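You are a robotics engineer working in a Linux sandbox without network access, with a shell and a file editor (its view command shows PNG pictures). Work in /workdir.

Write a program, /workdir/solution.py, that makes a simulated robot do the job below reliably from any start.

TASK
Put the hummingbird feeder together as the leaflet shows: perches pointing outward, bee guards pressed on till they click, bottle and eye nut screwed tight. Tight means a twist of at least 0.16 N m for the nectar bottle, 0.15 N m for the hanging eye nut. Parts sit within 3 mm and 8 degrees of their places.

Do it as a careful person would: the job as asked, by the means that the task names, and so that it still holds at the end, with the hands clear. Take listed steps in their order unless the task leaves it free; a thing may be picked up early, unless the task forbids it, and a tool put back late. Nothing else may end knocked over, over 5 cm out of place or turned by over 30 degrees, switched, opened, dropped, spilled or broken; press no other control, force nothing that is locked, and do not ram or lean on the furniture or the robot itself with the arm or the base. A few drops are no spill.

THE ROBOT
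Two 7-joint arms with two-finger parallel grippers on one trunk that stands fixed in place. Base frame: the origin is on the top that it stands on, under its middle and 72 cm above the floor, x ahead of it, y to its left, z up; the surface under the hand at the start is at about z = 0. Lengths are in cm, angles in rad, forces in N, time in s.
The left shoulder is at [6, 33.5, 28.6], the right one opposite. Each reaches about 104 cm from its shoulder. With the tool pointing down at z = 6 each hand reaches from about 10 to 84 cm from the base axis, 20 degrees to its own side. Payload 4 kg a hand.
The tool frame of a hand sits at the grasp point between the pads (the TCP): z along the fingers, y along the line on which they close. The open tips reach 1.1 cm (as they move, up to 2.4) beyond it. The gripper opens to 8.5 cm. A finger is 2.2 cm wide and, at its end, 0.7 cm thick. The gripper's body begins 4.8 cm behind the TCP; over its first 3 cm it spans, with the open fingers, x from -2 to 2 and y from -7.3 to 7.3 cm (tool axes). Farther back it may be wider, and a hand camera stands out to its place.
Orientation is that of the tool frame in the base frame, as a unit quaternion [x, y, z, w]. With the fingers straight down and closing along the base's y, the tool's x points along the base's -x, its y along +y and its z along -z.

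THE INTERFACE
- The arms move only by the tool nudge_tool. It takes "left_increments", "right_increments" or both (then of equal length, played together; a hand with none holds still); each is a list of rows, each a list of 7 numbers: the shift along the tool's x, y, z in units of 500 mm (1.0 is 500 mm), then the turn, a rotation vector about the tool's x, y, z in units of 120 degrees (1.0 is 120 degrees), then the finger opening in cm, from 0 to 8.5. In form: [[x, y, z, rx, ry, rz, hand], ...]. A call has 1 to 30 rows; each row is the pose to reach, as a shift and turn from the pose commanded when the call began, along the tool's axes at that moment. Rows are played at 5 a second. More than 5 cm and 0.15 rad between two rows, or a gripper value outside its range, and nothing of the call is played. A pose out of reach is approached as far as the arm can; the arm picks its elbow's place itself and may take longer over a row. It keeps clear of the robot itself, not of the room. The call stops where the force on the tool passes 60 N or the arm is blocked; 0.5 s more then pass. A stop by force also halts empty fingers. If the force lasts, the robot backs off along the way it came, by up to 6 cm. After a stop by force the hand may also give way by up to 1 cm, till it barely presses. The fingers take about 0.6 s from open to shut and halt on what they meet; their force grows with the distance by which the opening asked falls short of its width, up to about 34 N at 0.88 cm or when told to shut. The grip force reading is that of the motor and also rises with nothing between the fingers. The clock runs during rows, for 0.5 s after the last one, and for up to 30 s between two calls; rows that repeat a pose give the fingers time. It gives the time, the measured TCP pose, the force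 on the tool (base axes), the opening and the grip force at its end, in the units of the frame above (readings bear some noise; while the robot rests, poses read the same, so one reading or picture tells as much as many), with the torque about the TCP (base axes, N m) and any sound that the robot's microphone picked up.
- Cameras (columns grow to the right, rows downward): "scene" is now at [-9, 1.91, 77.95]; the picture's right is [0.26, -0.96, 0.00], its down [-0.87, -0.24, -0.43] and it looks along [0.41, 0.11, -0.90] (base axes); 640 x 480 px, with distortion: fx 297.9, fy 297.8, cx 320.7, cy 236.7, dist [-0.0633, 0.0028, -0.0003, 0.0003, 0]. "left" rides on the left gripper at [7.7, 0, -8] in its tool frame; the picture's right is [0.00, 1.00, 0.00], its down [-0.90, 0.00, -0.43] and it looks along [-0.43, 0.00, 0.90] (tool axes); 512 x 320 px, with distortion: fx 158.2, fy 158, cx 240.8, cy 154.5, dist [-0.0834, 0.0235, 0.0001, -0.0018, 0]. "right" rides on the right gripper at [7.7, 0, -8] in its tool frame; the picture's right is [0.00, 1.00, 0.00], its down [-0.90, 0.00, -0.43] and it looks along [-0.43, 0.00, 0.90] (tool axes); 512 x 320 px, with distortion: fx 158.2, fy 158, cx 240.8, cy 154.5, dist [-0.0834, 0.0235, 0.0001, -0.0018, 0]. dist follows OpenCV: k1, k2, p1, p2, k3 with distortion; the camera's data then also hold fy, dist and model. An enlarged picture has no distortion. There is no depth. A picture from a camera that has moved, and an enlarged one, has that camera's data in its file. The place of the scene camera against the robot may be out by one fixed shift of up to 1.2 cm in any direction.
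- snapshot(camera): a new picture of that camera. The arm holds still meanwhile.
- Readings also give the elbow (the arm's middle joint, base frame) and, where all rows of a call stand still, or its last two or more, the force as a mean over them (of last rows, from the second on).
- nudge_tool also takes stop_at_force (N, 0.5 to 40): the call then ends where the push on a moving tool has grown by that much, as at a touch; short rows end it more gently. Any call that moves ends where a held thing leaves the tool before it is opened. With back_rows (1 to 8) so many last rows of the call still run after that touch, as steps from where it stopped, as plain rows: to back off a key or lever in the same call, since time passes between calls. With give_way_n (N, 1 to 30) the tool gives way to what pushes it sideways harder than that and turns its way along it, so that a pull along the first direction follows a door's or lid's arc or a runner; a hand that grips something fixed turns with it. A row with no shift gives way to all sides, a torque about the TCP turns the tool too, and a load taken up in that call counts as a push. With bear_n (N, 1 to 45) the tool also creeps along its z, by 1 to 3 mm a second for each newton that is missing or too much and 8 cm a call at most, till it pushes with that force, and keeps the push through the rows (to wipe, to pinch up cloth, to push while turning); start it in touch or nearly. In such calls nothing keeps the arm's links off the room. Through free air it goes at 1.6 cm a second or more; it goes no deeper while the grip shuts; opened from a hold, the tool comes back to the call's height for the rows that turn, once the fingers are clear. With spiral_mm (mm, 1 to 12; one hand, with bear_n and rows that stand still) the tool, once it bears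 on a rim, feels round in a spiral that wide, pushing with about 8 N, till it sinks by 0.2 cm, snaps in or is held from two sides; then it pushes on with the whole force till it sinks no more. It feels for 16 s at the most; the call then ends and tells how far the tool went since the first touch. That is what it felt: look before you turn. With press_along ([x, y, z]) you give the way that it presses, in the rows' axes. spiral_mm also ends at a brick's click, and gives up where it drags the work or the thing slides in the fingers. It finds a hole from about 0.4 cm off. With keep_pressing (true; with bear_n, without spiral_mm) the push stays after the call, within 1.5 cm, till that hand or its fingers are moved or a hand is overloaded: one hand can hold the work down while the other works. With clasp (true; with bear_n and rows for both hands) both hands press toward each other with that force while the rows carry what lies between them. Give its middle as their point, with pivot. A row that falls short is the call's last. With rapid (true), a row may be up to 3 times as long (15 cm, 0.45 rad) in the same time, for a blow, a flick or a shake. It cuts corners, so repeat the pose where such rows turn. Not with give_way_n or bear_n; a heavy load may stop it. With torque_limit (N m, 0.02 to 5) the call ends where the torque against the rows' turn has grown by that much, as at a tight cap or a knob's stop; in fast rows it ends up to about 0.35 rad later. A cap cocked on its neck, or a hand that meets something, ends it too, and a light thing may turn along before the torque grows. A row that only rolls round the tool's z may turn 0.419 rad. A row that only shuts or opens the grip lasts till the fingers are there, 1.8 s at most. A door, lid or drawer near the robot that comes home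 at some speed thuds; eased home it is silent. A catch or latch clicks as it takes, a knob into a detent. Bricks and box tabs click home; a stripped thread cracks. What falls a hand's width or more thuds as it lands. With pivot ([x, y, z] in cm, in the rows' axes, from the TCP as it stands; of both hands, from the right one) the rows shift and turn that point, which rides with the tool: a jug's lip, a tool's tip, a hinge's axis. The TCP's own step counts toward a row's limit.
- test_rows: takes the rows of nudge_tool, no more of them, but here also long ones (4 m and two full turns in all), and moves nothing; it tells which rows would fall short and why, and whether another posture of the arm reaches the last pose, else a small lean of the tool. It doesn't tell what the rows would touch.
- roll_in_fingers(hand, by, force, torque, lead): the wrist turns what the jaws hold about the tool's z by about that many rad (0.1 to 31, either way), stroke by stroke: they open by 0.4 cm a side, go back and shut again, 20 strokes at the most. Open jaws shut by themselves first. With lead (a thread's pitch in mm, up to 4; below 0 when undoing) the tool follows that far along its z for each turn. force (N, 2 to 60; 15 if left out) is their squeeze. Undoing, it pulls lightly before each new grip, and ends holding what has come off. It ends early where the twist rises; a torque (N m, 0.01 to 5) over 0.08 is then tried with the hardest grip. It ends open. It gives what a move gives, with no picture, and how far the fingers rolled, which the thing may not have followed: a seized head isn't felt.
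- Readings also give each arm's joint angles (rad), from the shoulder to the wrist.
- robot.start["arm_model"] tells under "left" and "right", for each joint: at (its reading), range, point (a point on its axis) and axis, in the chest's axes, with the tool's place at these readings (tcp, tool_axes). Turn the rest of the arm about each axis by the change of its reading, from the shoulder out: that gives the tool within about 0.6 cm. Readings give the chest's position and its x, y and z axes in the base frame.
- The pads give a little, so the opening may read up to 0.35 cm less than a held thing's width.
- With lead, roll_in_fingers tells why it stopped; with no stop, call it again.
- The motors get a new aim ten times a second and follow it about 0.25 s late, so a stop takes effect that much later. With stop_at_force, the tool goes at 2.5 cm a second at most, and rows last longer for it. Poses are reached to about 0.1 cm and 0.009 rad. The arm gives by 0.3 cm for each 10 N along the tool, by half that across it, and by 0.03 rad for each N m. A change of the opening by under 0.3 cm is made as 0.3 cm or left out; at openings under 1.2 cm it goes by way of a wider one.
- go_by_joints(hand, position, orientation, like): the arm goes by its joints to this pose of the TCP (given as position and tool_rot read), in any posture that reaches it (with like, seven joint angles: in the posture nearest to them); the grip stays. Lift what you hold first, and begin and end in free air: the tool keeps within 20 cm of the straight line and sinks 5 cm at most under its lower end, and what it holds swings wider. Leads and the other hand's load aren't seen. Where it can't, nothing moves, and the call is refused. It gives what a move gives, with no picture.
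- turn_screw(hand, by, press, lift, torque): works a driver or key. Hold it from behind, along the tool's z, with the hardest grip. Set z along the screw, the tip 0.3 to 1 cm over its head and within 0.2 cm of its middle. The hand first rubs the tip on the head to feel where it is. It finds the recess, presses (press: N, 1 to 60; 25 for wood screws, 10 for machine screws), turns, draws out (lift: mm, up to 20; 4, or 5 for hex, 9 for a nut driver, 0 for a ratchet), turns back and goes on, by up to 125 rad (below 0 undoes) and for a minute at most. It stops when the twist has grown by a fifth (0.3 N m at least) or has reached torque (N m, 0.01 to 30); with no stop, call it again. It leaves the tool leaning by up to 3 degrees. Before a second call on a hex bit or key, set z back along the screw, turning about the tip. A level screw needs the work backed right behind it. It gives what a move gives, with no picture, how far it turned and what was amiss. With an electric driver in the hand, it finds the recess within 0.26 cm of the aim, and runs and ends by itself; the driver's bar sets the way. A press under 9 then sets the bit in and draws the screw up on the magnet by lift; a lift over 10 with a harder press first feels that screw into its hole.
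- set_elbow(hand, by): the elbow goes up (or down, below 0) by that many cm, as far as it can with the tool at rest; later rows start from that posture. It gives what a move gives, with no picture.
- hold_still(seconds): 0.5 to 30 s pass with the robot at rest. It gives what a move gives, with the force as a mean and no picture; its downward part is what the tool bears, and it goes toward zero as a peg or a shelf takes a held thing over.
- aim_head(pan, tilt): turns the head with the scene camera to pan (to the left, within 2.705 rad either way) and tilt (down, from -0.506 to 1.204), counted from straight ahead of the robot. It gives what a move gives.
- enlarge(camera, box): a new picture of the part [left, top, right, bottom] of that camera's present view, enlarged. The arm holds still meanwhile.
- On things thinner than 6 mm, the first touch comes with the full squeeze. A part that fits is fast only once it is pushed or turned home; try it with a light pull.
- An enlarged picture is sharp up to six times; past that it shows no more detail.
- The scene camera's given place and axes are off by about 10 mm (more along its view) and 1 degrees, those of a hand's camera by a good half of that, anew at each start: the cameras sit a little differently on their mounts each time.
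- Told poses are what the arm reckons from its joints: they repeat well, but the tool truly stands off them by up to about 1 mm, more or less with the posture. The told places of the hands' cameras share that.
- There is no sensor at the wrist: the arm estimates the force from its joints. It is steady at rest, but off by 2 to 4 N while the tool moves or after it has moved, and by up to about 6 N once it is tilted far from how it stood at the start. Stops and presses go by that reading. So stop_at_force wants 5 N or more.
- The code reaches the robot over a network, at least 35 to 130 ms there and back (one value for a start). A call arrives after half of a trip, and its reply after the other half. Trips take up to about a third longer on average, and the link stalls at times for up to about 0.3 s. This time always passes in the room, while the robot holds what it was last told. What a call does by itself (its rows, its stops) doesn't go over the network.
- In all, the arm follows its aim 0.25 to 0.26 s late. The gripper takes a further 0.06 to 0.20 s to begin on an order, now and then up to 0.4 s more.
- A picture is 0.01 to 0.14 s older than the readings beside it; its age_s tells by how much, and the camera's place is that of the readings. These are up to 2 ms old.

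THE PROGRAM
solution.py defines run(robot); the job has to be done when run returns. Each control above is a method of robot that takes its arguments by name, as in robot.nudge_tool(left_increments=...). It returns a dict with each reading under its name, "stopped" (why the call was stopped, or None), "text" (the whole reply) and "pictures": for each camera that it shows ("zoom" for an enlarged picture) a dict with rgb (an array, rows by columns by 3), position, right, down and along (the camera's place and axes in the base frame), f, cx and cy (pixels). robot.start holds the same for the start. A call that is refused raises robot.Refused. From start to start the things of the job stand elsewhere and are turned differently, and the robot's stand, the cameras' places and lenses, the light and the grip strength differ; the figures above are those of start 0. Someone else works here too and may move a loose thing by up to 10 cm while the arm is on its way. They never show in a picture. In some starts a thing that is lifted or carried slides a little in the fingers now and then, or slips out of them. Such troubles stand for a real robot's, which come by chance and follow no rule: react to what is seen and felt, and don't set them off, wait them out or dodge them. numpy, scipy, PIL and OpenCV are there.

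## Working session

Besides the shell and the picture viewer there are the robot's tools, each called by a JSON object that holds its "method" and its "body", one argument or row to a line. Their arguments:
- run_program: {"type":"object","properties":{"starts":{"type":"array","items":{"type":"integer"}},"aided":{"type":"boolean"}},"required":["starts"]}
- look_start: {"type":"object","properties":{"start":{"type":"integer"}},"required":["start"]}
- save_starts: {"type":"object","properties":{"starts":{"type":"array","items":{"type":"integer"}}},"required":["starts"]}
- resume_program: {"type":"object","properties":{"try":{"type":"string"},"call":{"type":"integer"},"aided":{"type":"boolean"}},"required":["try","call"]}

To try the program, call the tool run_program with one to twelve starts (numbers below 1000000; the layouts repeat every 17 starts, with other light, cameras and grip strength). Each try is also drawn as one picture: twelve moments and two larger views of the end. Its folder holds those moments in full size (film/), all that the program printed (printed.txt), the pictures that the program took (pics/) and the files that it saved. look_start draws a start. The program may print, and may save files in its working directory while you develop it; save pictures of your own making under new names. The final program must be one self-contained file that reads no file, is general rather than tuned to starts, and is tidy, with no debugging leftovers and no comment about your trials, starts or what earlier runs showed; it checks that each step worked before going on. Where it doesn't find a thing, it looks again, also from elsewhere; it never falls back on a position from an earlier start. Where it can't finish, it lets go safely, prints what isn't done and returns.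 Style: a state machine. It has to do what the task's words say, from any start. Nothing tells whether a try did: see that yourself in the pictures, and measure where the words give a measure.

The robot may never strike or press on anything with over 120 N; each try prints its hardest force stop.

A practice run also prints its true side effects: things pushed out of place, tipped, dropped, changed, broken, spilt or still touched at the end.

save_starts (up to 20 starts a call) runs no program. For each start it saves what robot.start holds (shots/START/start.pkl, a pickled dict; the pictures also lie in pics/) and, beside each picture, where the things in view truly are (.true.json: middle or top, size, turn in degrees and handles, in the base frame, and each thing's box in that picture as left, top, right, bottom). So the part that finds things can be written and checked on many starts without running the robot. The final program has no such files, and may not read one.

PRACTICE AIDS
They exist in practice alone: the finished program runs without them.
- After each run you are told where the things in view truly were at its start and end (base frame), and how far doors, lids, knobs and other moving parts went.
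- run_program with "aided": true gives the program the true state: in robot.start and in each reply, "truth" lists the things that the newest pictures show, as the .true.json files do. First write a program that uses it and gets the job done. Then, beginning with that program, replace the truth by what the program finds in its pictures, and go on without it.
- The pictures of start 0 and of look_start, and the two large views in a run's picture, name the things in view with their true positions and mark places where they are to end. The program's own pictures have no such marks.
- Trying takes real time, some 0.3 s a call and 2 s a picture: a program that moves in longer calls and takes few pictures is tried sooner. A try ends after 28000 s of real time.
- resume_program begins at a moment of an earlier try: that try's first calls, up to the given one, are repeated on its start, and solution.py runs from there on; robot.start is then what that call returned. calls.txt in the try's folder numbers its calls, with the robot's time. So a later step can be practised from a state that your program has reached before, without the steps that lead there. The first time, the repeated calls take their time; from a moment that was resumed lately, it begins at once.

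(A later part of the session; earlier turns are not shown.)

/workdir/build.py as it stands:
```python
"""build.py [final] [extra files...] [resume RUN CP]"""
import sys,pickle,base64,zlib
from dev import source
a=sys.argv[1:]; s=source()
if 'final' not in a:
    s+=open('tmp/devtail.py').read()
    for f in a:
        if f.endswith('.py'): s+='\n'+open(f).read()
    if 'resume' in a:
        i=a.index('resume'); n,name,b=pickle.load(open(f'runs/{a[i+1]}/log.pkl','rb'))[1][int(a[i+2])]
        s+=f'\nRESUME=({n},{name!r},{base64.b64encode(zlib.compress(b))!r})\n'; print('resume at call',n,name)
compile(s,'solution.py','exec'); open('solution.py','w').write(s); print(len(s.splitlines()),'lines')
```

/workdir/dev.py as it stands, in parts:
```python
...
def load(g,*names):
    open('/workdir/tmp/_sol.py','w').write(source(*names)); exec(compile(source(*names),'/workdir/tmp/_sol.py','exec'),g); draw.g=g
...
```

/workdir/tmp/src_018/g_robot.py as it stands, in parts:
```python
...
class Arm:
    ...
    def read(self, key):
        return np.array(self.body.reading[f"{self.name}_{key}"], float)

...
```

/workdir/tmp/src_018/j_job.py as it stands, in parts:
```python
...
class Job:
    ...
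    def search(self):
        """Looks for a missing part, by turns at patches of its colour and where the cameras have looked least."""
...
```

View /workdir/tmp/a.png

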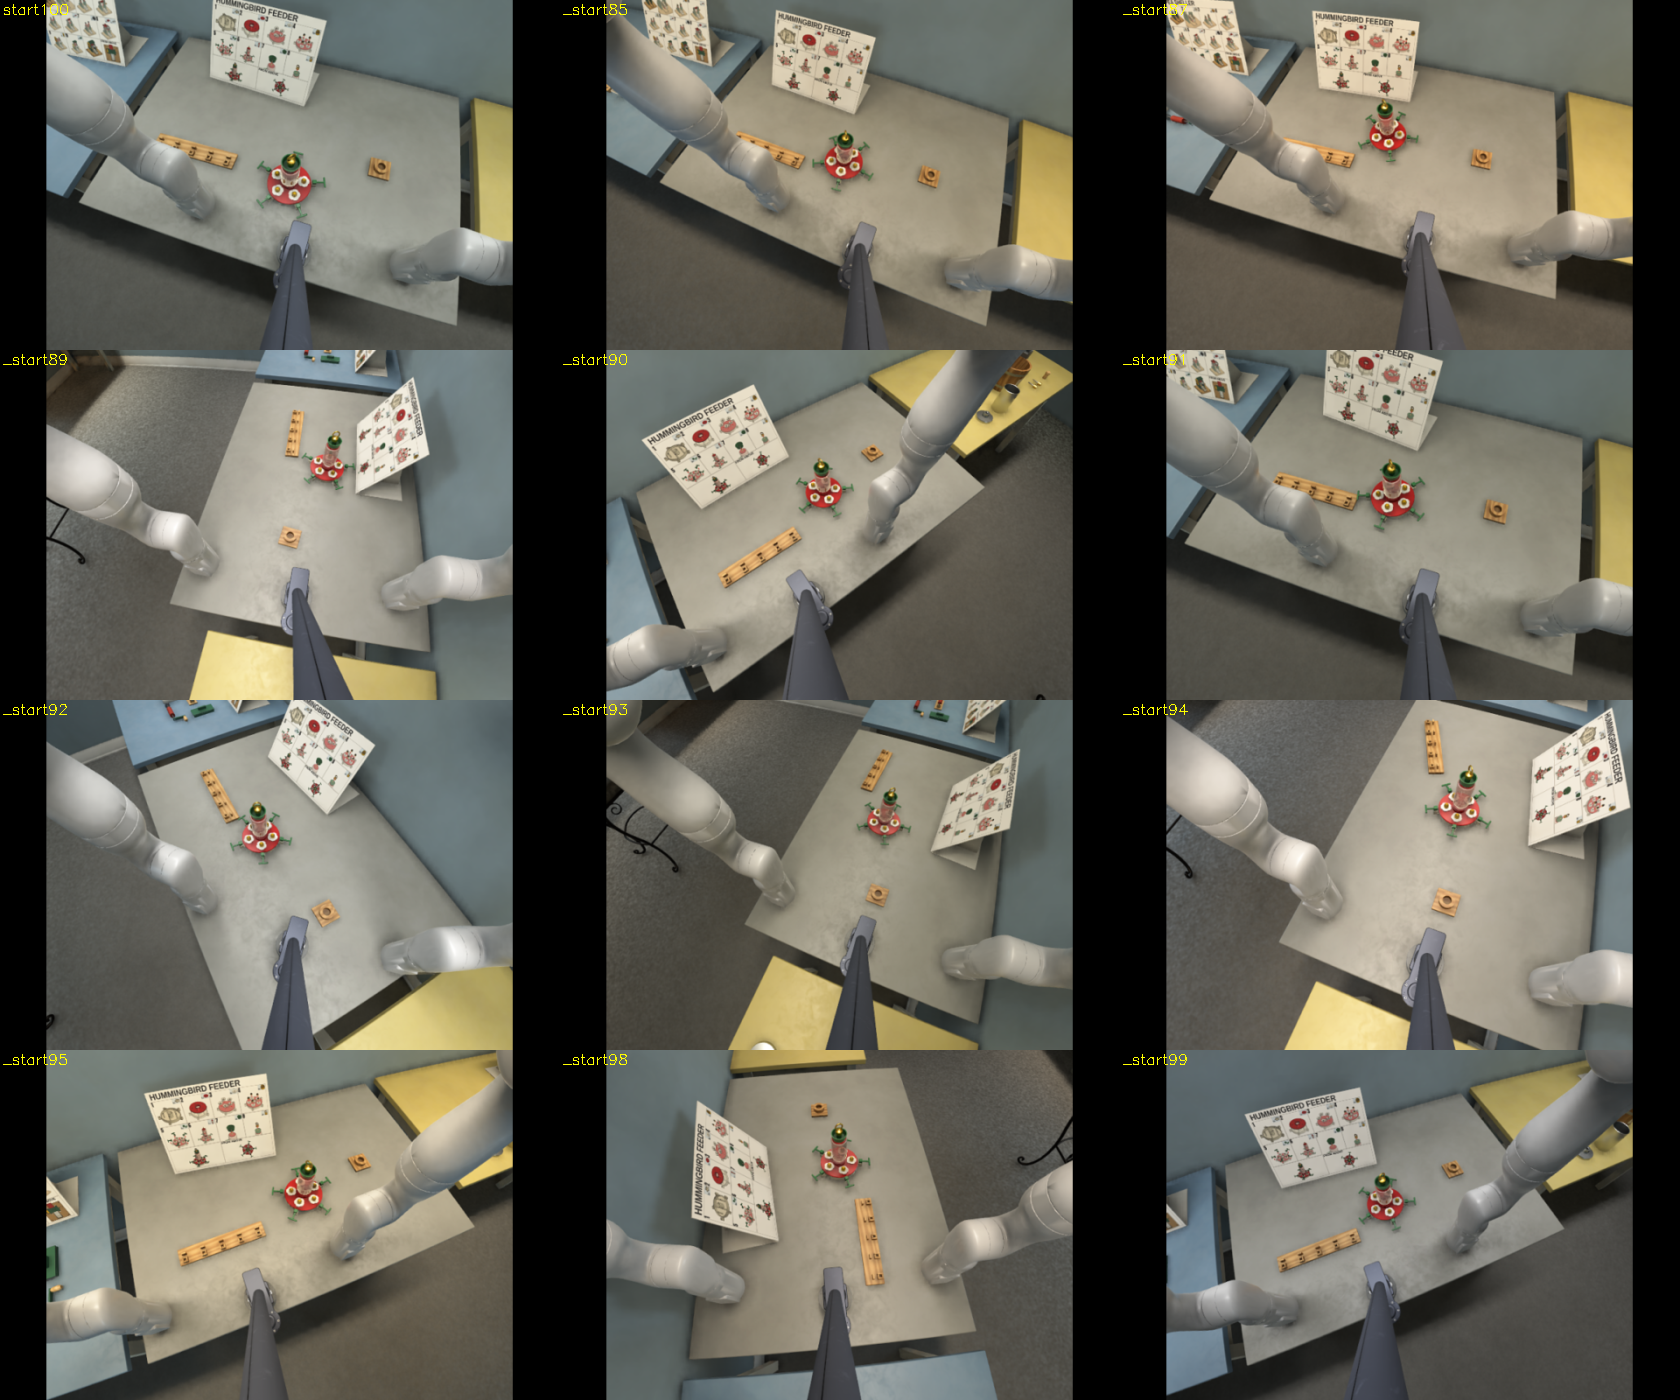

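```bash
cd /workdir && sed -n 455,480p runs/018_start93/log.txt | cut -c1-190; echo; for d in runs/018_*; do echo $d $(grep "stroke.*True" $d/log.txt | sed 's/.*stroke//; s/ z .*//' | tr '\n' '|') $(grep -A4 "stroke.*True" $d/log.txt | grep "feeder True" | awk '{gsub(/[\[\]]/," "); print $9}' | tr '\n' ' '); done
```

```text
   765 nudge_tool stopped in row 10 (left hand): the force on the tool changed by as much as was asked; the commanded pose now l 
    release at [0.08 0.01 1.09]
[199] #767 t=1423 cpu=310 w=2923 verify 
   769 track_feeder False [0. 0. 0. 0. 0. 0.] s [0.31 0.14]
   770 track_feeder False [0. 0. 0. 0. 0. 0.] s [0.19 0.14]
   770 find_feeder False [0. 0. 0. 0. 0. 0.]
   772 track_feeder True [ 0.06  0.21  0.01 -0.48 -0.03 -0.22] s [0.58 0.6 ]
   772 find_feeder True [ 0.06  0.21  0.01 -0.48 -0.03 -0.22]
   773 seated True [ 0.01  0.14  0.03 -0.16 -0.11  0.  ] s 0.60 seen 1.00
[200] #773 t=1438 cpu=317 w=2956 screw 
   777 track_feeder True [-0.02  0.36  0.02  0.3  -0.07  0.06] s [0.46 0.62]
     784 stroke 4.04/4.05 turned 4.0 z 2.73 tcp [50.99  7.26 15.62] q7 1.05 idle 0.01 w 5.6 False
     790 stroke 3.15/3.15 turned 7.2 z 2.58 tcp [51.02  7.19 15.49] q7 1.28 idle -0.03 w 5.6 False
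     796 stroke 3.14/3.14 turned 10.3 z 2.43 tcp [51.01  7.21 15.34] q7 1.30 idle 0.05 w 5.6 False
     802 stroke 3.14/3.14 turned 13.5 z 2.28 tcp [51.04  7.29 15.14] q7 1.28 idle -0.05 w 5.6 False
     808 stroke 3.14/3.14 turned 16.6 z 2.13 tcp [50.94  7.25 15.05] q7 1.28 idle 0.09 w 5.6 False
   814 nudge_tool stopped in row 6 (left hand): the torque grew by the amount asked; the commanded pose is now the measured one 
     818 twist -0.06
     825 twist 0.46
     826 stroke 3.11/3.14 turned 19.7 z 2.03 tcp [51.28  7.02 14.9 ] q7 1.25 idle 0.14 w 5.5 True
   830 track_feeder False [0. 0. 0. 0. 0. 0.] s [0.62 0.06]
   831 track_feeder False [0. 0. 0. 0. 0. 0.] s [0.57 0.09]
   831 track_feeder True [-0.04  0.01 -0.   -0.01 -0.05  0.88] s [0.57 0.63]
   831 find_feeder True [  0.39  -0.36  -0.03  -0.08   0.12 -47.23]
[201] #831 t=1573 cpu=327 w=3475 tick 
[202] #831 t=1573 cpu=327 w=3475 choose 

runs/018_start100 2.43/3.14 turned 19.0| 0.59/3.38 turned 38.2| -0.07 -12.6 -1.68
runs/018_start85 2.33/3.15 turned 18.9| 0.66/3.44 turned 38.3| -0.25 -7.32 -1.08
runs/018_start87 2.29/3.14 turned 18.8| 0.21/3.09 turned 38.3| 1.38 -4.48 -4.48
runs/018_start89 2.42/3.14 turned 19.0| 0.56/3.44 turned 38.2| -0.34 -11.71 -3.8 -3.8
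runs/018_start90 2.50/3.14 turned 19.0| 0.51/3.44 turned 38.1| 0.25 -13.19 -1.56
runs/018_start91 2.35/3.15 turned 19.1| 0.35/3.14 turned 38.3| 1.1 -15.51 -1.6
runs/018_start92 2.28/3.14 turned 18.9| 0.66/3.30 turned 38.3| -1.2 0.59 -8.52
runs/018_start93 3.11/3.14 turned 19.7| 3.02/3.15 turned 38.1| 0.88 -47.23 -0.83
runs/018_start94 2.29/3.15 turned 19.0| 0.64/3.44 turned 38.3| 1.17 -11.57 -0.06 -10.48
runs/018_start95 2.38/3.14 turned 18.9| 3.05/3.15 turned 38.1| -4.87 -4.87 0.74 -5.44
runs/018_start98 2.43/3.15 turned 19.1| 3.28/3.15 turned 38.1| -1.72 -16.18 -0.7
runs/018_start99 2.28/3.14 turned 19.0| 0.34/3.29 turned 38.0| 0.63 -12.46 -0.48
```

```bash
cd /workdir && export OMP_NUM_THREADS=1; cat tmp/c1.py | head -12; python tmp/c1.py 018_start93 812 827 | cut -c1-200;  python tmp/c1.py 018_start91 $(grep "stroke.*True" runs/018_start91/log.txt | head -1 | awk '{print $1-12, $1}') | cut -c1-200
```

```text
import sys,pickle,numpy as np
from scipy.spatial.transform import Rotation as Ro
np.set_printoptions(precision=2,suppress=True,linewidth=200)
log,cps=pickle.load(open(f'runs/{sys.argv[1]}/log.pkl','rb'))
a,b=int(sys.argv[2]),int(sys.argv[3]); h=sys.argv[4] if len(sys.argv)>4 else None
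for n,nm,k,r in log:
    if a<=n<=b and not isinstance(r,str):
        hh=h or ('left' if 'left_increments' in k or k.get('hand')=='left' or k.get('camera')=='left' else 'right')
        if hh+'_position' not in r: print(n,nm); continue
        R=Ro.from_quat(r[hh+'_tool_rot']).as_matrix()
        rows=k.get(hh+'_increments')
        print(n,nm[:5],f"t{r['time']:.1f}",len(rows) if rows else '',f"op{rows[-1][6]:.1f}" if rows else '',{x:y for x,y in k.items() if x in('bear_n','stop_at_force')} or '',np.array(r[hh+'_position']),'ax',np.degrees(R[:2,2]),'F',np.array(r[hh+'_contact_force']),'T',np.array(r[hh+'_ft_torque']),'w',r[hh+'_grip_width'],(r['stopped'] or '')[:30])
812 nudge t1547.8 5 op0.0 {'bear_n': 22.0} [51.    7.34 15.06] ax [0.26 0.02] F [-5.7  1.5 22.3] T [0.48 0.61 0.14] w 5.56 
813 nudge t1549.6 4 op0.0 {'bear_n': 22.0} [51.02  7.31 15.02] ax [0.68 0.07] F [-5.7  2.1 23.5] T [ 0.09 -0.03 -0.12] w 5.56 
814 nudge t1552.0 6 op0.0 {'bear_n': 22.0} [51.03  7.31 15.  ] ax [ 0.77 -0.31] F [-0.6  0.1  0.4] T [-0.05 -0.07  0.05] w 5.56 stopped in row 6 (left hand): 
815 nudge t1553.6 5 op0.0 {'bear_n': 22.0} [51.09  7.28 14.99] ax [ 1.01 -0.22] F [-3.7  2.7 22.1] T [0.13 0.26 0.08] w 5.56 
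816 nudge t1554.8 3 op0.0 {'bear_n': 22.0} [51.09  7.27 14.98] ax [ 1.1 -0.4] F [-5.   2.6 23.7] T [ 0.08  0.17 -0.07] w 5.56 
817 nudge t1555.5 1 op0.0 {'bear_n': 22.0} [51.09  7.27 14.98] ax [ 1.09 -0.43] F [-6.3  3.8 20.7] T [-0.16 -0.08  0.03] w 5.56 
818 nudge t1556.3 1 op0.0 {'bear_n': 22.0} [51.1   7.27 14.98] ax [ 1.08 -0.45] F [-6.2  2.9 23.1] T [ 0.06  0.07 -0.02] w 5.56 
819 nudge t1558.5 6 op0.0 {'bear_n': 22.0} [51.2   7.21 14.92] ax [ 0.94 -0.96] F [-2.6  2.  22.5] T [-0.04  0.34  0.2 ] w 5.56 
820 nudge t1560.3 6 op0.0 {'bear_n': 22.0} [51.35  6.97 14.9 ] ax [ 0.91 -1.05] F [-0.1 -2.3 20.1] T [-0.03  0.38  0.27] w 5.53 
821 nudge t1562.9 6 op0.0 {'bear_n': 22.0} [51.37  6.97 14.81] ax [ 1.3  -0.61] F [-1.1 -0.6 23.4] T [-0.09  0.46  0.46] w 5.53 
822 nudge t1564.5 5 op0.0 {'bear_n': 22.0} [51.36  6.98 14.81] ax [ 1.37 -0.7 ] F [ 0.5 -2.8 21.1] T [0.09 0.38 0.43] w 5.53 
823 nudge t1565.8 3 op0.0 {'bear_n': 22.0} [51.42  6.99 14.8 ] ax [ 1.33 -0.77] F [ 0.4  1.  23.4] T [-0.11  0.43  0.63] w 5.53 
824 nudge t1566.5 1 op0.0 {'bear_n': 22.0} [51.27  6.95 14.82] ax [ 1.22 -0.86] F [-1.1 -1.2 21.7] T [-0.14  0.53  0.39] w 5.53 
825 nudge t1567.4 1 op0.0 {'bear_n': 22.0} [51.38  6.99 14.81] ax [ 1.3  -0.82] F [ 0.5 -1.2 22.2] T [0.04 0.45 0.48] w 5.53 
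826 nudge t1568.2 1 op0.0  [51.33  7.03 14.81] ax [ 1.29 -0.83] F [ 1.2 -3.  11.3] T [0.12 0.08 0.22] w 5.53 
827 nudge t1569.8 1 op7.6  [51.32  7.04 14.79] ax [ 1.29 -0.83] F [ 0.2 -1.2  0. ] T [0.09 0.17 0.  ] w 7.59 
791 nudge t1562.0 15 op7.6  [29.07 19.05 16.18] ax [ 0.04 -0.25] F [1.6 0.8 0.8] T [ 0.    0.13 -0.04] w 7.68 
792 nudge t1562.9 2 op7.6  [29.04 19.08 14.91] ax [ 0.04 -0.25] F [1.3 0.9 0.5] T [-0.14  0.11 -0.18] w 7.68 
793 nudge t1564.7 1 op0.0  [29.05 19.07 14.94] ax [ 0.04 -0.25] F [1.4 1.  0.9] T [-0.19  0.1  -0.16] w 5.6 
794 nudge t1566.3 5 op0.0 {'bear_n': 22.0} [29.07 19.07 14.93] ax [-0.12 -0.22] F [-3.5  2.  23.3] T [-0.15  0.21 -0.17] w 5.6 
795 nudge t1567.9 3 op0.0 {'bear_n': 22.0} [29.09 19.06 14.89] ax [-0.3 -0.2] F [-2.6  1.2 20.4] T [0.2  0.26 0.09] w 5.6 
796 nudge t1569.7 6 op0.0 {'bear_n': 22.0} [29.1  19.06 14.87] ax [-0.11 -0.12] F [-3.4  2.1 21. ] T [ 0.18  0.08 -0.11] w 5.6 
797 nudge t1571.5 6 op0.0 {'bear_n': 22.0} [29.11 19.05 14.84] ax [-0.05 -0.22] F [-2.4  0.4 19.7] T [0.   0.15 0.06] w 5.6 
798 nudge t1573.3 6 op0.0 {'bear_n': 22.0} [29.31 19.02 14.8 ] ax [ 0.04 -0.41] F [ 1.5  0.7 21. ] T [0.04 0.25 0.22] w 5.6 
799 nudge t1574.8 5 op0.0 {'bear_n': 22.0} [29.31 19.02 14.79] ax [ 0.2  -0.62] F [ 0.5 -0.4 23.9] T [0.04 0.21 0.17] w 5.6 
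800 nudge t1576.0 3 op0.0 {'bear_n': 22.0} [29.35 18.96 14.81] ax [ 0.12 -0.47] F [ 0.8  0.7 23.1] T [-0.13  0.22  0.35] w 5.6 
801 nudge t1576.8 1 op0.0 {'bear_n': 22.0} [29.38 18.95 14.8 ] ax [ 0.27 -0.44] F [ 0.6  1.5 21. ] T [-0.42  0.02  0.43] w 5.6 
802 nudge t1577.6 1 op0.0 {'bear_n': 22.0} [29.36 18.91 14.79] ax [ 0.49 -0.72] F [ 1.3  1.5 23.2] T [-0.27  0.13  0.29] w 5.6 
803 nudge t1578.4 1 op0.0  [29.14 19.1  14.8 ] ax [ 0.39 -0.66] F [ 0.8 -0.7  3.5] T [-0.01 -0.22 -0.16] w 5.6 
```

```bash
cd /workdir && export OMP_NUM_THREADS=1; cat > tmp/w11.py <<'EOF'
import sys,pickle,glob,re,numpy as np
from scipy.spatial.transform import Rotation as Ro
np.set_printoptions(precision=2,suppress=True,linewidth=200)
A={0:[],1:[]}
for d in sorted(glob.glob('runs/01[5-8]_*')):
    log,cps=pickle.load(open(d+'/log.pkl','rb')); C={n:(nm,k,r) for n,nm,k,r in log if not isinstance(r,str)}
    txt=open(d+'/log.txt').read()
    for m in re.finditer(r'(\d+) stroke \S+ turned (\S+) .* w (\S+) True',txt):
        n=int(m[1]); nut=float(m[3])<1; h='left' if 'left_increments' in C[n][1] else 'right'
        idle=np.mean([float(x) for x in re.findall(r'idle (\S+) w (?:0\.)' if nut else r'idle (\S+) w 5',txt)])
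        rot=lambda k:Ro.from_quat(C[k][2][h+'_tool_rot'])
        T=[C[k][2][h+'_ft_torque'][2]-idle for k in range(n-6,n)]; a=[(rot(n-1).inv()*rot(k)).as_rotvec()[2] for k in range(n-6,n)]
        f=re.search(r'(?:find|track)_feeder True \[(.*?)\]',txt[m.end():]); fs=re.findall(r'(?:find|track)_feeder True \[(.*?)\]',txt[m.end():txt.index('tick',m.end())])
        A[int(nut)].append(T+a+[float(m[2]),float(fs[-1].split()[-1])])
        if nut: print(d[5:],np.array(T[1:]),np.array(a[1:]),m[2],fs[-1].split()[-1],bool(C[n-5][2]['stopped']))
for k in A: print(k,np.mean(A[k],0),np.std(A[k],0),sep='\n')
EOF
python tmp/w11.py | cut -c1-170
```

```text
015_start51 [0.21 0.23 0.52 0.55 0.53] [-0.17 -0.17 -0.08 -0.04  0.  ] 38.0 0.62 True
015_start53 [ 0.02 -0.01  0.43  0.42  0.43] [-0.16 -0.16 -0.07 -0.04  0.  ] 38.1 -1.05 True
015_start54 [-0.04 -0.    0.25  0.31  0.36] [-0.17 -0.17 -0.08 -0.04  0.  ] 38.1 -0.97 True
015_start56 [0.08 0.12 0.41 0.45 0.51] [-0.16 -0.16 -0.08 -0.04  0.  ] 38.1 -0.23 True
015_start61 [0.13 0.15 0.51 0.44 0.51] [-0.16 -0.16 -0.08 -0.04  0.  ] 38.1 -3.71 True
015_start62 [-0.04 -0.02  0.53  0.46  0.52] [-0.17 -0.17 -0.08 -0.04  0.  ] 38.3 0.01 TrueTraceback (most recent call last):
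  File "/workdir/tmp/w11.py", line 13, in <module>
    f=re.search(r'(?:find|track)_feeder True \[(.*?)\]',txt[m.end():]); fs=re.findall(r'(?:find|track)_feeder True \[(.*?)\]',txt[m.end():txt.index('tick',m.end())])
                                                                                                                                          ~~~~~~~~~^^^^^^^^^^^^^^^^
ValueError: substring not found
```

```bash
cd /workdir && export OMP_NUM_THREADS=1; sed -i "s/txt\[m.end():txt.index('tick',m.end())\])/txt[m.end():txt.find('tick',m.end())]) or ['0']/" tmp/w11.py; python tmp/w11.py 2>&1 | tail -38 | cut -c1-170
```

```text
015_start53 [ 0.02 -0.01  0.43  0.42  0.43] [-0.16 -0.16 -0.07 -0.04  0.  ] 38.1 -1.05 True
015_start54 [-0.04 -0.    0.25  0.31  0.36] [-0.17 -0.17 -0.08 -0.04  0.  ] 38.1 -0.97 True
015_start56 [0.08 0.12 0.41 0.45 0.51] [-0.16 -0.16 -0.08 -0.04  0.  ] 38.1 -0.23 True
015_start61 [0.13 0.15 0.51 0.44 0.51] [-0.16 -0.16 -0.08 -0.04  0.  ] 38.1 -3.71 True
015_start62 [-0.04 -0.02  0.53  0.46  0.52] [-0.17 -0.17 -0.08 -0.04  0.  ] 38.3 0.01 True
016_start63 [-0.    0.03  0.17  0.32  0.34] [-0.16 -0.16 -0.07 -0.04  0.  ] 38.1 -0.91 True
016_start64 [-0.02  0.03  0.32  0.36  0.41] [-0.16 -0.16 -0.08 -0.04  0.  ] 38.3 -0.69 True
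016_start69 [-0.01  0.03  0.35  0.36  0.52] [-0.17 -0.17 -0.08 -0.04  0.  ] 38.0 -1.09 True
016_start77 [-0.13 -0.14  0.54  0.48  0.48] [-0.16 -0.16 -0.08 -0.04  0.  ] 38.0 -1.21 True
017_start68 [0.26 0.15 0.37 0.4  0.42] [-0.18 -0.17 -0.08 -0.04  0.  ] 38.3 -9.46 False
017_start70 [-0.08 -0.07  0.36  0.35  0.24] [-0.16 -0.16 -0.08 -0.04  0.  ] 38.4 -7.47 True
017_start73 [0.27 0.15 0.36 0.45 0.44] [-0.18 -0.17 -0.08 -0.04  0.  ] 38.3 -4.52 False
017_start78 [-0.15 -0.1   0.38  0.37  0.31] [-0.16 -0.16 -0.08 -0.04  0.  ] 38.4 -3.54 True
017_start79 [-0.13 -0.1   0.28  0.41  0.51] [-0.16 -0.16 -0.07 -0.04  0.  ] 38.2 -5.09 True
017_start80 [0.05 0.05 0.3  0.24 0.3 ] [-0.17 -0.17 -0.09 -0.04  0.  ] 38.0 -1.5 True
017_start81 [0.06 0.08 0.51 0.39 0.54] [-0.16 -0.16 -0.08 -0.04  0.  ] 38.5 -15.59 True
017_start83 [-0.16 -0.14  0.35  0.33  0.3 ] [-0.16 -0.16 -0.08 -0.04  0.  ] 38.2 -5.39 True
017_start84 [-0.    0.05  0.35  0.31  0.42] [-0.17 -0.17 -0.08 -0.04  0.  ] 38.1 -4.09 True
017_start86 [0.06 0.06 0.45 0.29 0.24] [-0.17 -0.17 -0.08 -0.04  0.  ] 38.5 -8.13 True
017_start88 [0.52 0.42 0.57 0.69 0.55] [-0.17 -0.17 -0.08 -0.04  0.  ] 38.5 -16.55 False
018_start100 [-0.01  0.03  0.23  0.23  0.3 ] [-0.16 -0.16 -0.08 -0.04  0.  ] 38.2 -1.68 True
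018_start85 [0.28 0.17 0.41 0.43 0.46] [-0.17 -0.17 -0.07 -0.03  0.  ] 38.3 -1.08 False
018_start87 [-0.1  -0.1   0.31  0.33  0.25] [-0.16 -0.15 -0.07 -0.03  0.  ] 38.3 -4.48 True
018_start89 [-0.14 -0.1   0.43  0.48  0.46] [-0.16 -0.16 -0.07 -0.03  0.  ] 38.2 -3.8 True
018_start90 [-0.05  0.    0.32  0.48  0.41] [-0.17 -0.17 -0.08 -0.04  0.  ] 38.1 -1.56 True
018_start91 [-0.08 -0.06  0.23  0.25  0.28] [-0.17 -0.17 -0.08 -0.04  0.  ] 38.3 -1.6 True
018_start92 [0.25 0.2  0.15 0.35 0.45] [-0.18 -0.18 -0.07 -0.04  0.  ] 38.3 -8.52 False
018_start93 [-0.09 -0.07  0.25  0.22  0.37] [-0.17 -0.17 -0.08 -0.04  0.  ] 38.1 -0.83 True
018_start94 [0.07 0.09 0.45 0.46 0.46] [-0.16 -0.17 -0.08 -0.04  0.  ] 38.3 -10.48 True
018_start95 [0.01 0.01 0.33 0.43 0.46] [-0.16 -0.16 -0.07 -0.04  0.  ] 38.1 -5.44 True
018_start98 [0.   0.04 0.32 0.54 0.57] [-0.16 -0.16 -0.07 -0.03  0.  ] 38.1 -0.7 True
018_start99 [-0.01  0.04  0.35  0.27  0.2 ] [-0.17 -0.17 -0.08 -0.04  0.  ] 38.0 -0.48 True
0
[  0.08   0.09   0.07   0.43   0.46   0.47  -0.58  -0.16  -0.16  -0.08  -0.04   0.    19.04 -13.43]
[ 0.09  0.17  0.16  0.11  0.11  0.12  0.09  0.01  0.01  0.    0.    0.    0.15 14.05]
1
[ 0.03  0.03  0.04  0.37  0.39  0.41 -0.47 -0.17 -0.17 -0.08 -0.04  0.   38.21 -3.98]
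[0.08 0.15 0.12 0.1  0.1  0.1  0.13 0.01 0.01 0.   0.   0.   0.15 4.23]
```

```bash
cd /workdir && for s in 87 90 92 94 98; do echo == $s; grep -B7 "TROUBLE the \(grip\|fingers\)" runs/018_start$s/log.txt | grep -v "^--" | grep -A7 make_plan | grep -v "^\[.*pick\|^--" | cut -c1-150; done
```

```text
== 87
[55] #220 t=451 cpu=119 w=869 make_plan flower [ 48.38 -17.05  -0.03] tilt 0 s 0.87
   transfer right seat 0  0.61 lean 0>0 w 3.6 open 5.4 5.4 to [40.9  19.76  2.36] tilt 0
   224 track True [ 0.03 -0.   -0.03  0.01  0.09 -0.06] z -0.06 s 0.87
TROUBLE the grip on the flower is not as planned
   transfer right seat 1  0.00 None
   transfer left aside 0  0.61 None
   transfer right aside 0  0.01 None
== 90
[55] #215 t=422 cpu=101 w=844 make_plan flower [  8.2  -43.18  -0.  ] tilt 0 s 0.78
   transfer left seat 0  0.02 None
   transfer right seat 0  0.89 lean 40>40 w 3.6 open 5.4 5.4 to [ 25.31 -27.22   2.37] tilt 0
   223 track True [ 0.14 -0.07 -0.02  1.07  0.61  0.11] z -0.05 s 0.94
TROUBLE the grip on the flower is not as planned
  REFUSED go_by_joints it found no way there; nothing moved
== 92
[57] #233 t=468 cpu=116 w=887 make_plan flower [34.36 -2.93  0.04] tilt 0 s 0.78
   transfer left seat 0  0.75 lean 0>0 w 3.6 open 5.4 5.4 to [31.49 18.67  2.44] tilt 0
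   238 track True [ 0.08  0.03  0.02  0.21 -0.14  0.01] z 0.05 s 0.87
TROUBLE the grip on the flower is not as planned
   397 nudge_tool  {'right hand out of reach, approached as far as the arm can': "row 18 (row 18: the arm would meet the robot's body; short by 0.4 cm
  REFUSED go_by_joints it found no way there; nothing moved
   398 nudge_tool  {'right hand out of reach, approached as far as the arm can': "row 3 (row 3: the arm would meet the robot's body; short by 0.4 cm a
== 94
[130] #513 t=917 cpu=193 w=1793 make_plan perch [89.27 23.94  2.37] tilt 23 s 0.83
   transfer left seat 0  1.72 lean 53>30 w 1.3 open 1.9 3.1 to [55.48 12.17  1.83] tilt 0
   518 track True [-0.01  0.05  0.01 -0.12  0.24  0.47] z 1.19 s 0.90
   520 nudge_tool stopped in row 9 (left hand): the force on the tool changed by as much as was asked; the commanded pose now li 
TROUBLE the fingers did not get to the perch
== 98
[86] #332 t=649 cpu=154 w=1348 make_plan bee guard [65.27 -5.04  0.01] tilt 0 s 0.82
   transfer right seat 0  1.00 lean 0>0 w 1.7 open 3.5 3.5 to [ 50.27 -10.54   3.38] tilt 0
   336 track True [ 0.04 -0.04  0.05 -0.08  0.31  0.16] z 0.06 s 0.84
TROUBLE the grip on the bee guard is not as planned
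```

```bash
cd /workdir && export OMP_NUM_THREADS=1; python tmp/c1.py 018_start87 224 229 | cut -c1-170; python tmp/c1.py 018_start90 223 228 | cut -c1-170; python tmp/c1.py 018_start92 238 243 | cut -c1-170;python tmp/c1.py 018_start98 336 341 | cut -c1-170; grep -B14 -A10 "TROUBLE the fingers" runs/018_start92/log.txt | cut -c1-220;  grep -B12 -A3 "TROUBLE the fingers" runs/018_start90/log.txt | cut -c1-220; grep -B12 -A3 "TROUBLE the fingers" runs/018_start87/log.txt | cut -c1-220
```

```text
224 enlarge
225 nudge t459.2 2 op5.4  [ 48.23 -16.87   5.13] ax [-0.33  0.25] F [-0.3 -0.3  0.5] T [-0.03 -0.08 -0.04] w 5.42 
226 nudge t461.6 9 op5.4 {'stop_at_force': 9} [ 48.24 -16.86   2.54] ax [-0.24 -0.22] F [-0.8 -0.6  1.4] T [ 0.17 -0.12  0.17] w 5.42 
227 nudge t462.9 1 op0.0  [ 48.23 -16.86   2.53] ax [-0.24 -0.22] F [-0.8 -0.7  1.5] T [ 0.15 -0.12  0.17] w 0.0 
228 nudge t464.1 1 op5.4  [ 48.23 -16.86   2.53] ax [-0.24 -0.22] F [-0.8 -0.7  1.5] T [ 0.14 -0.1   0.17] w 5.42 
229 nudge t465.4 4 op5.4  [ 48.27 -16.85   7.61] ax [-0.13 -0.22] F [-0.9 -1.5 -0.7] T [ 0.32 -0.28  0.03] w 5.42 
223 enlarge
224 nudge t440.3 2 op5.4  [  9.45 -45.03   4.42] ax [-19.91  32.12] F [ 0.3 -0.3 -1.6] T [ 0.37 -0.17 -0.09] w 5.4 
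225 nudge t442.7 9 op5.4 {'stop_at_force': 9} [  8.51 -43.74   2.74] ax [-19.64  31.96] F [ 0.  -1.7  3.9] T [-0.15 -0.46 -0.21] w 5.4 
226 nudge t444.4 1 op0.0  [  8.43 -43.71   2.81] ax [-20.29  32.2 ] F [ 1.4 -1.3  4.8] T [ 0.35 -0.09 -0.15] w 3.0 
227 nudge t446.1 1 op5.4  [  8.45 -43.67   2.78] ax [-20.29  32.2 ] F [ 0.9 -0.7 -1. ] T [ 0.21 -0.17 -0.14] w 5.4 
228 nudge t447.5 4 op5.4  [ 10.34 -46.49   6.22] ax [-20.05  31.88] F [ 0.9 -0.7 -1.6] T [ 0.4  -0.03 -0.17] w 5.4 
238 enlarge
239 nudge t479.1 2 op5.4  [34.46 -3.06  4.94] ax [0.11 0.04] F [0.4 1.2 0.1] T [-0.26  0.19  0.11] w 5.45 
240 nudge t481.6 9 op5.4 {'stop_at_force': 9} [34.5  -3.1   2.55] ax [-0.04  0.11] F [0.1 0.5 0.3] T [-0.21  0.13  0.09] w 5.45 
241 nudge t483.0 1 op0.0  [34.5  -3.1   2.56] ax [-0.04  0.11] F [0.1 0.5 0.3] T [-0.21  0.13  0.09] w 0.0 
242 nudge t484.2 1 op5.4  [34.5  -3.1   2.56] ax [-0.04  0.11] F [0.1 0.4 0.3] T [-0.19  0.13  0.09] w 5.47 
243 nudge t485.6 4 op5.4  [34.46 -3.03  7.55] ax [0.11 0.04] F [-0.2  1.1 -0.2] T [-0.28  0.05 -0.18] w 5.47 
336 enlarge
337 nudge t658.0 2 op3.5  [65.01 -5.77  5.14] ax [-0.1  -0.05] F [-0.9 -1.   1.4] T [ 0.27 -0.21 -0.02] w 3.48 
338 nudge t660.4 9 op3.5 {'stop_at_force': 9} [65.06 -5.62  2.76] ax [-0.1  -0.05] F [-1.8 -1.2  1.4] T [ 0.19 -0.4   0.03] w 3.48 
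339 nudge t661.6 1 op0.0  [65.04 -5.63  2.73] ax [-0.57  0.08] F [-2.  -1.3  1.2] T [ 0.39 -0.26 -0.08] w 0.0 
340 nudge t662.8 1 op3.5  [65.04 -5.63  2.73] ax [-0.57  0.08] F [-2.  -1.4  1.3] T [ 0.42 -0.27 -0.09] w 3.48 
341 nudge t664.2 4 op3.5  [65.04 -5.69  7.71] ax [-0.09 -0.57] F [-0.9  0.   0.1] T [ 0.08 -0.14 -0.18] w 3.48 
[105] #390 t=766 cpu=167 w=1354 tick 
[106] #390 t=766 cpu=167 w=1354 choose 
[107] #390 t=766 cpu=167 w=1354 look bee guard [10.19 22.03 -0.02] tilt 0 s 0.68
[108] #395 t=772 cpu=169 w=1365 make_plan bee guard [10.31 22.08  0.01] tilt 0 s 0.83
   transfer right seat 0  0.90 lean 0>0 w 1.7 open 3.5 3.5 to [39.98 21.28  3.36] tilt 0
[109] #395 t=772 cpu=170 w=1367 pick 
  REFUSED go_by_joints it found no way there; nothing moved
   397 nudge_tool  {'right hand out of reach, approached as far as the arm can': "row 18 (row 18: the arm would meet the robot's body; short by 0.4 cm and 0.017 rad)"}
  REFUSED go_by_joints it found no way there; nothing moved
   398 nudge_tool  {'right hand out of reach, approached as far as the arm can': "row 3 (row 3: the arm would meet the robot's body; short by 0.4 cm and 0.035 rad)"}
   400 track True [ 0.08 -0.04  0.03 -0.14  0.6   0.27] z 0.03 s 0.87
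   401 nudge_tool  {'right hand out of reach, approached as far as the arm can': "row 1 (row 1: the arm would meet the robot's body; short by 1.2 cm and 0.035 rad)"}
   402 nudge_tool  {'right hand out of reach, approached as far as the arm can': "row 2 (row 2: the arm would meet the robot's body; short by 0.6 cm and 0.0 rad)"}
   403 nudge_tool  {'right hand out of reach, approached as far as the arm can': "row 1 (row 1: the arm would meet the robot's body; short by 0.8 cm and 0.052 rad)"}
TROUBLE the fingers did not get to the bee guard
[110] #403 t=786 cpu=171 w=1381 recover 
[111] #403 t=786 cpu=171 w=1381 choose 
[112] #403 t=786 cpu=171 w=1381 look bee guard [ 2.64 10.79 -0.01] tilt 0 s 0.70
[113] #407 t=792 cpu=173 w=1399 make_plan bee guard [ 2.71 10.78  0.01] tilt 0 s 0.80
   transfer right seat 0  0.99 lean 0>0 w 1.7 open 3.5 3.5 to [36.67 16.86  3.36] tilt 0
[114] #407 t=792 cpu=174 w=1402 pick 
   411 track True [ 0.02 -0.02  0.02  0.35  0.2  -0.05] z 0.02 s 0.87
[115] #415 t=806 cpu=174 w=1415 carry 
   419 measure_load True [-0.06  0.03 -0.04  0.1  -2.33  0.03] s 0.81 w 1.68 y 0.01
   420 track_feeder True [ 0.05  0.13  0.06  0.1   0.02 -0.04] s [0.83 0.7 ]
[89] #359 t=678 cpu=135 w=1253 tick 
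[90] #359 t=678 cpu=135 w=1253 choose 
[91] #359 t=678 cpu=135 w=1253 look bee guard [ 15.7  -26.57  -0.01] tilt 0 s 0.74
[92] #363 t=682 cpu=136 w=1261 make_plan bee guard [ 15.71 -26.59  -0.  ] tilt 0 s 0.82
   transfer left seat 0  1.01 lean 0>0 w 1.7 open 3.5 3.5 to [ 33.34 -23.18   3.35] tilt 0
[93] #363 t=682 cpu=137 w=1262 pick 
  REFUSED go_by_joints it found no way there; nothing moved
   365 nudge_tool  {'left hand out of reach, approached as far as the arm can': "row 28 (row 28: the arm would meet the robot's body; short by 0.5 cm and 0.07 rad)"}
   367 track True [ 0.06 -0.01  0.01  0.44  0.18 -0.01] z 0.00 s 0.87
   368 nudge_tool  {'left hand out of reach, approached as far as the arm can': "row 1 (row 1: the arm would meet the robot's body; short by 1.2 cm and 0.035 rad)"}
   369 nudge_tool  {'left hand out of reach, approached as far as the arm can': "row 2 (row 2: the arm would meet the robot's body; short by 0.4 cm and 0.0 rad)"}
   370 nudge_tool  {'left hand out of reach, approached as far as the arm can': "row 1 (row 1: the arm would meet the robot's body; short by 0.6 cm and 0.07 rad)"}
TROUBLE the fingers did not get to the bee guard
[94] #370 t=696 cpu=138 w=1276 recover 
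[95] #370 t=696 cpu=138 w=1276 choose 
[96] #370 t=696 cpu=138 w=1276 look bee guard [ 22.31 -44.12   0.  ] tilt 0 s 0.66
[199] #787 t=1436 cpu=307 w=2970 look eye nut [ 31.07 -30.64   1.49] tilt 109 s 0.69
[200] #792 t=1444 cpu=309 w=2984 make_plan eye nut [ 31.09 -30.59   1.54] tilt 109 s 0.86
   transfer left seat 0  1.53 None
   transfer right seat 0  0.00 None
   transfer left seat 1  0.00 None
   transfer right seat 1  0.00 None
   transfer left aside 0  0.61 None
   transfer right aside 0  0.01 None
   transfer left aside 0  3.83 lean 69>28 w 2.37 open 4.2 4.2 to [29.42 -0.    0.95] tilt 12
[201] #792 t=1444 cpu=315 w=2990 pick 
   800 track True [ 0.05  0.01 -0.01  0.21  0.53  0.2 ] z 0.05 s 0.84
   802 nudge_tool  {'left hand out of reach, approached as far as the arm can': "row 9 (row 9: the arm would meet the robot's body; short by 0.4 cm and 0.0 rad)"}
TROUBLE the fingers did not get to the eye nut
[202] #803 t=1471 cpu=316 w=3023 recover 
[203] #803 t=1471 cpu=316 w=3023 choose 
[204] #803 t=1471 cpu=316 w=3023 look eye nut [ 31.14 -30.57   1.53] tilt 109 s 0.84
```

```bash
cd /workdir && sed -n 120,160p tmp/devtail.py | cut -c1-200; python build.py final && cp solution.py tmp/final_019.py && grep -n "print(\|open(\|import " solution.py; grep -n -i "start [0-9]\|trial\b.*#\|debug\|TODO\b" solution.py | grep -v "self.todo" | head; grep -c "" solution.py; grep -n "#" solution.py | grep -v "# ---" ; python -c "print([(n,n%17) for n in (96,97,101,103,105,20013,41008,170007,333038,555552,712007+7,904401)])"
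```

```text
    D.cps.append((D.n,name,dumps(j)))
    p=j.part
    say(f'[{len(D.cps)-1}] #{D.n} t={j.body.reading["time"]:.0f} cpu={time.process_time():.0f} w={time.time()-D.t0:.0f} {name}',f'{p.kind.name} {att(p.pose)} s {p.score:.2f}' if p and name in('look','
def save():
    pickle.dump((D.log,D.cps),open('log.pkl','wb'))
def devrun(j,state):
    while state:
        state_line(j,state.__name__)
        if state.__name__=='choose': save()
        try: state=state()
        except (Trouble, ValueError, IndexError, cv2.error) as e:
            say('TROUBLE',e if isinstance(e,Trouble) else traceback.format_exc()); print('Trouble:',str(e)[:90])
            j.troubles+=1
            state=j.recover if j.troubles<getattr(D,"most",8) else j.give_up
        if j.body.reading['time']>getattr(D,'limit',2600) or time.time()-D.t0>getattr(D,'wall',4500): say('LIMIT'); print('LIMIT'); break
        if hasattr(D,'stop') and state and D.stop(j,state.__name__): break
    state_line(j,'end')
RESUME=None
def setup(job): pass
def run(robot):
    D.out=open('log.txt','w'); spy=Spy(robot)
    try:
        if RESUME:
            D.n,name,b=RESUME; job=D.job=loads(zlib.decompress(base64.b64decode(b))); job.body.robot=spy; job.body.reading.update(robot.start)
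        else:
            job=D.job=Job(spy); name='survey'
        setup(job); devrun(job,getattr(job,name))
    except Exception:
        say(traceback.format_exc()); print(traceback.format_exc()[-600:])
    save()
2977 lines
5:import collections
6:import contextlib
7:import copy
8:import functools
9:import itertools
11:import cv2
12:import numpy as np
13:from scipy.optimize import least_squares
14:from scipy.sparse.csgraph import dijkstra
15:from scipy.spatial import cKDTree
16:from scipy.spatial.distance import cdist
17:from scipy.spatial.transform import Rotation
2329:                print("Trouble:", trouble)
2884:        print(f"The {part.kind.name} is tight: it holds {self.twist:.2f} N m.")
2972:        print("Not done:", ", ".join(step.kind.name for step, _ in self.todo))
2977
622:# How far a fit may take a thing from its expected pose: along x, y and z, and about them.
[(96, 11), (97, 12), (101, 16), (103, 1), (105, 3), (20013, 4), (41008, 4), (170007, 7), (333038, 8), (555552, 9), (712014, 3), (904401, 1)]
```

```bash
cd /workdir && cmp solution.py tmp/final_019.py && wc -l solution.py && python -c "import ast;ast.parse(open('solution.py').read())" && echo ok
```

```text
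2977 solution.py
ok
```

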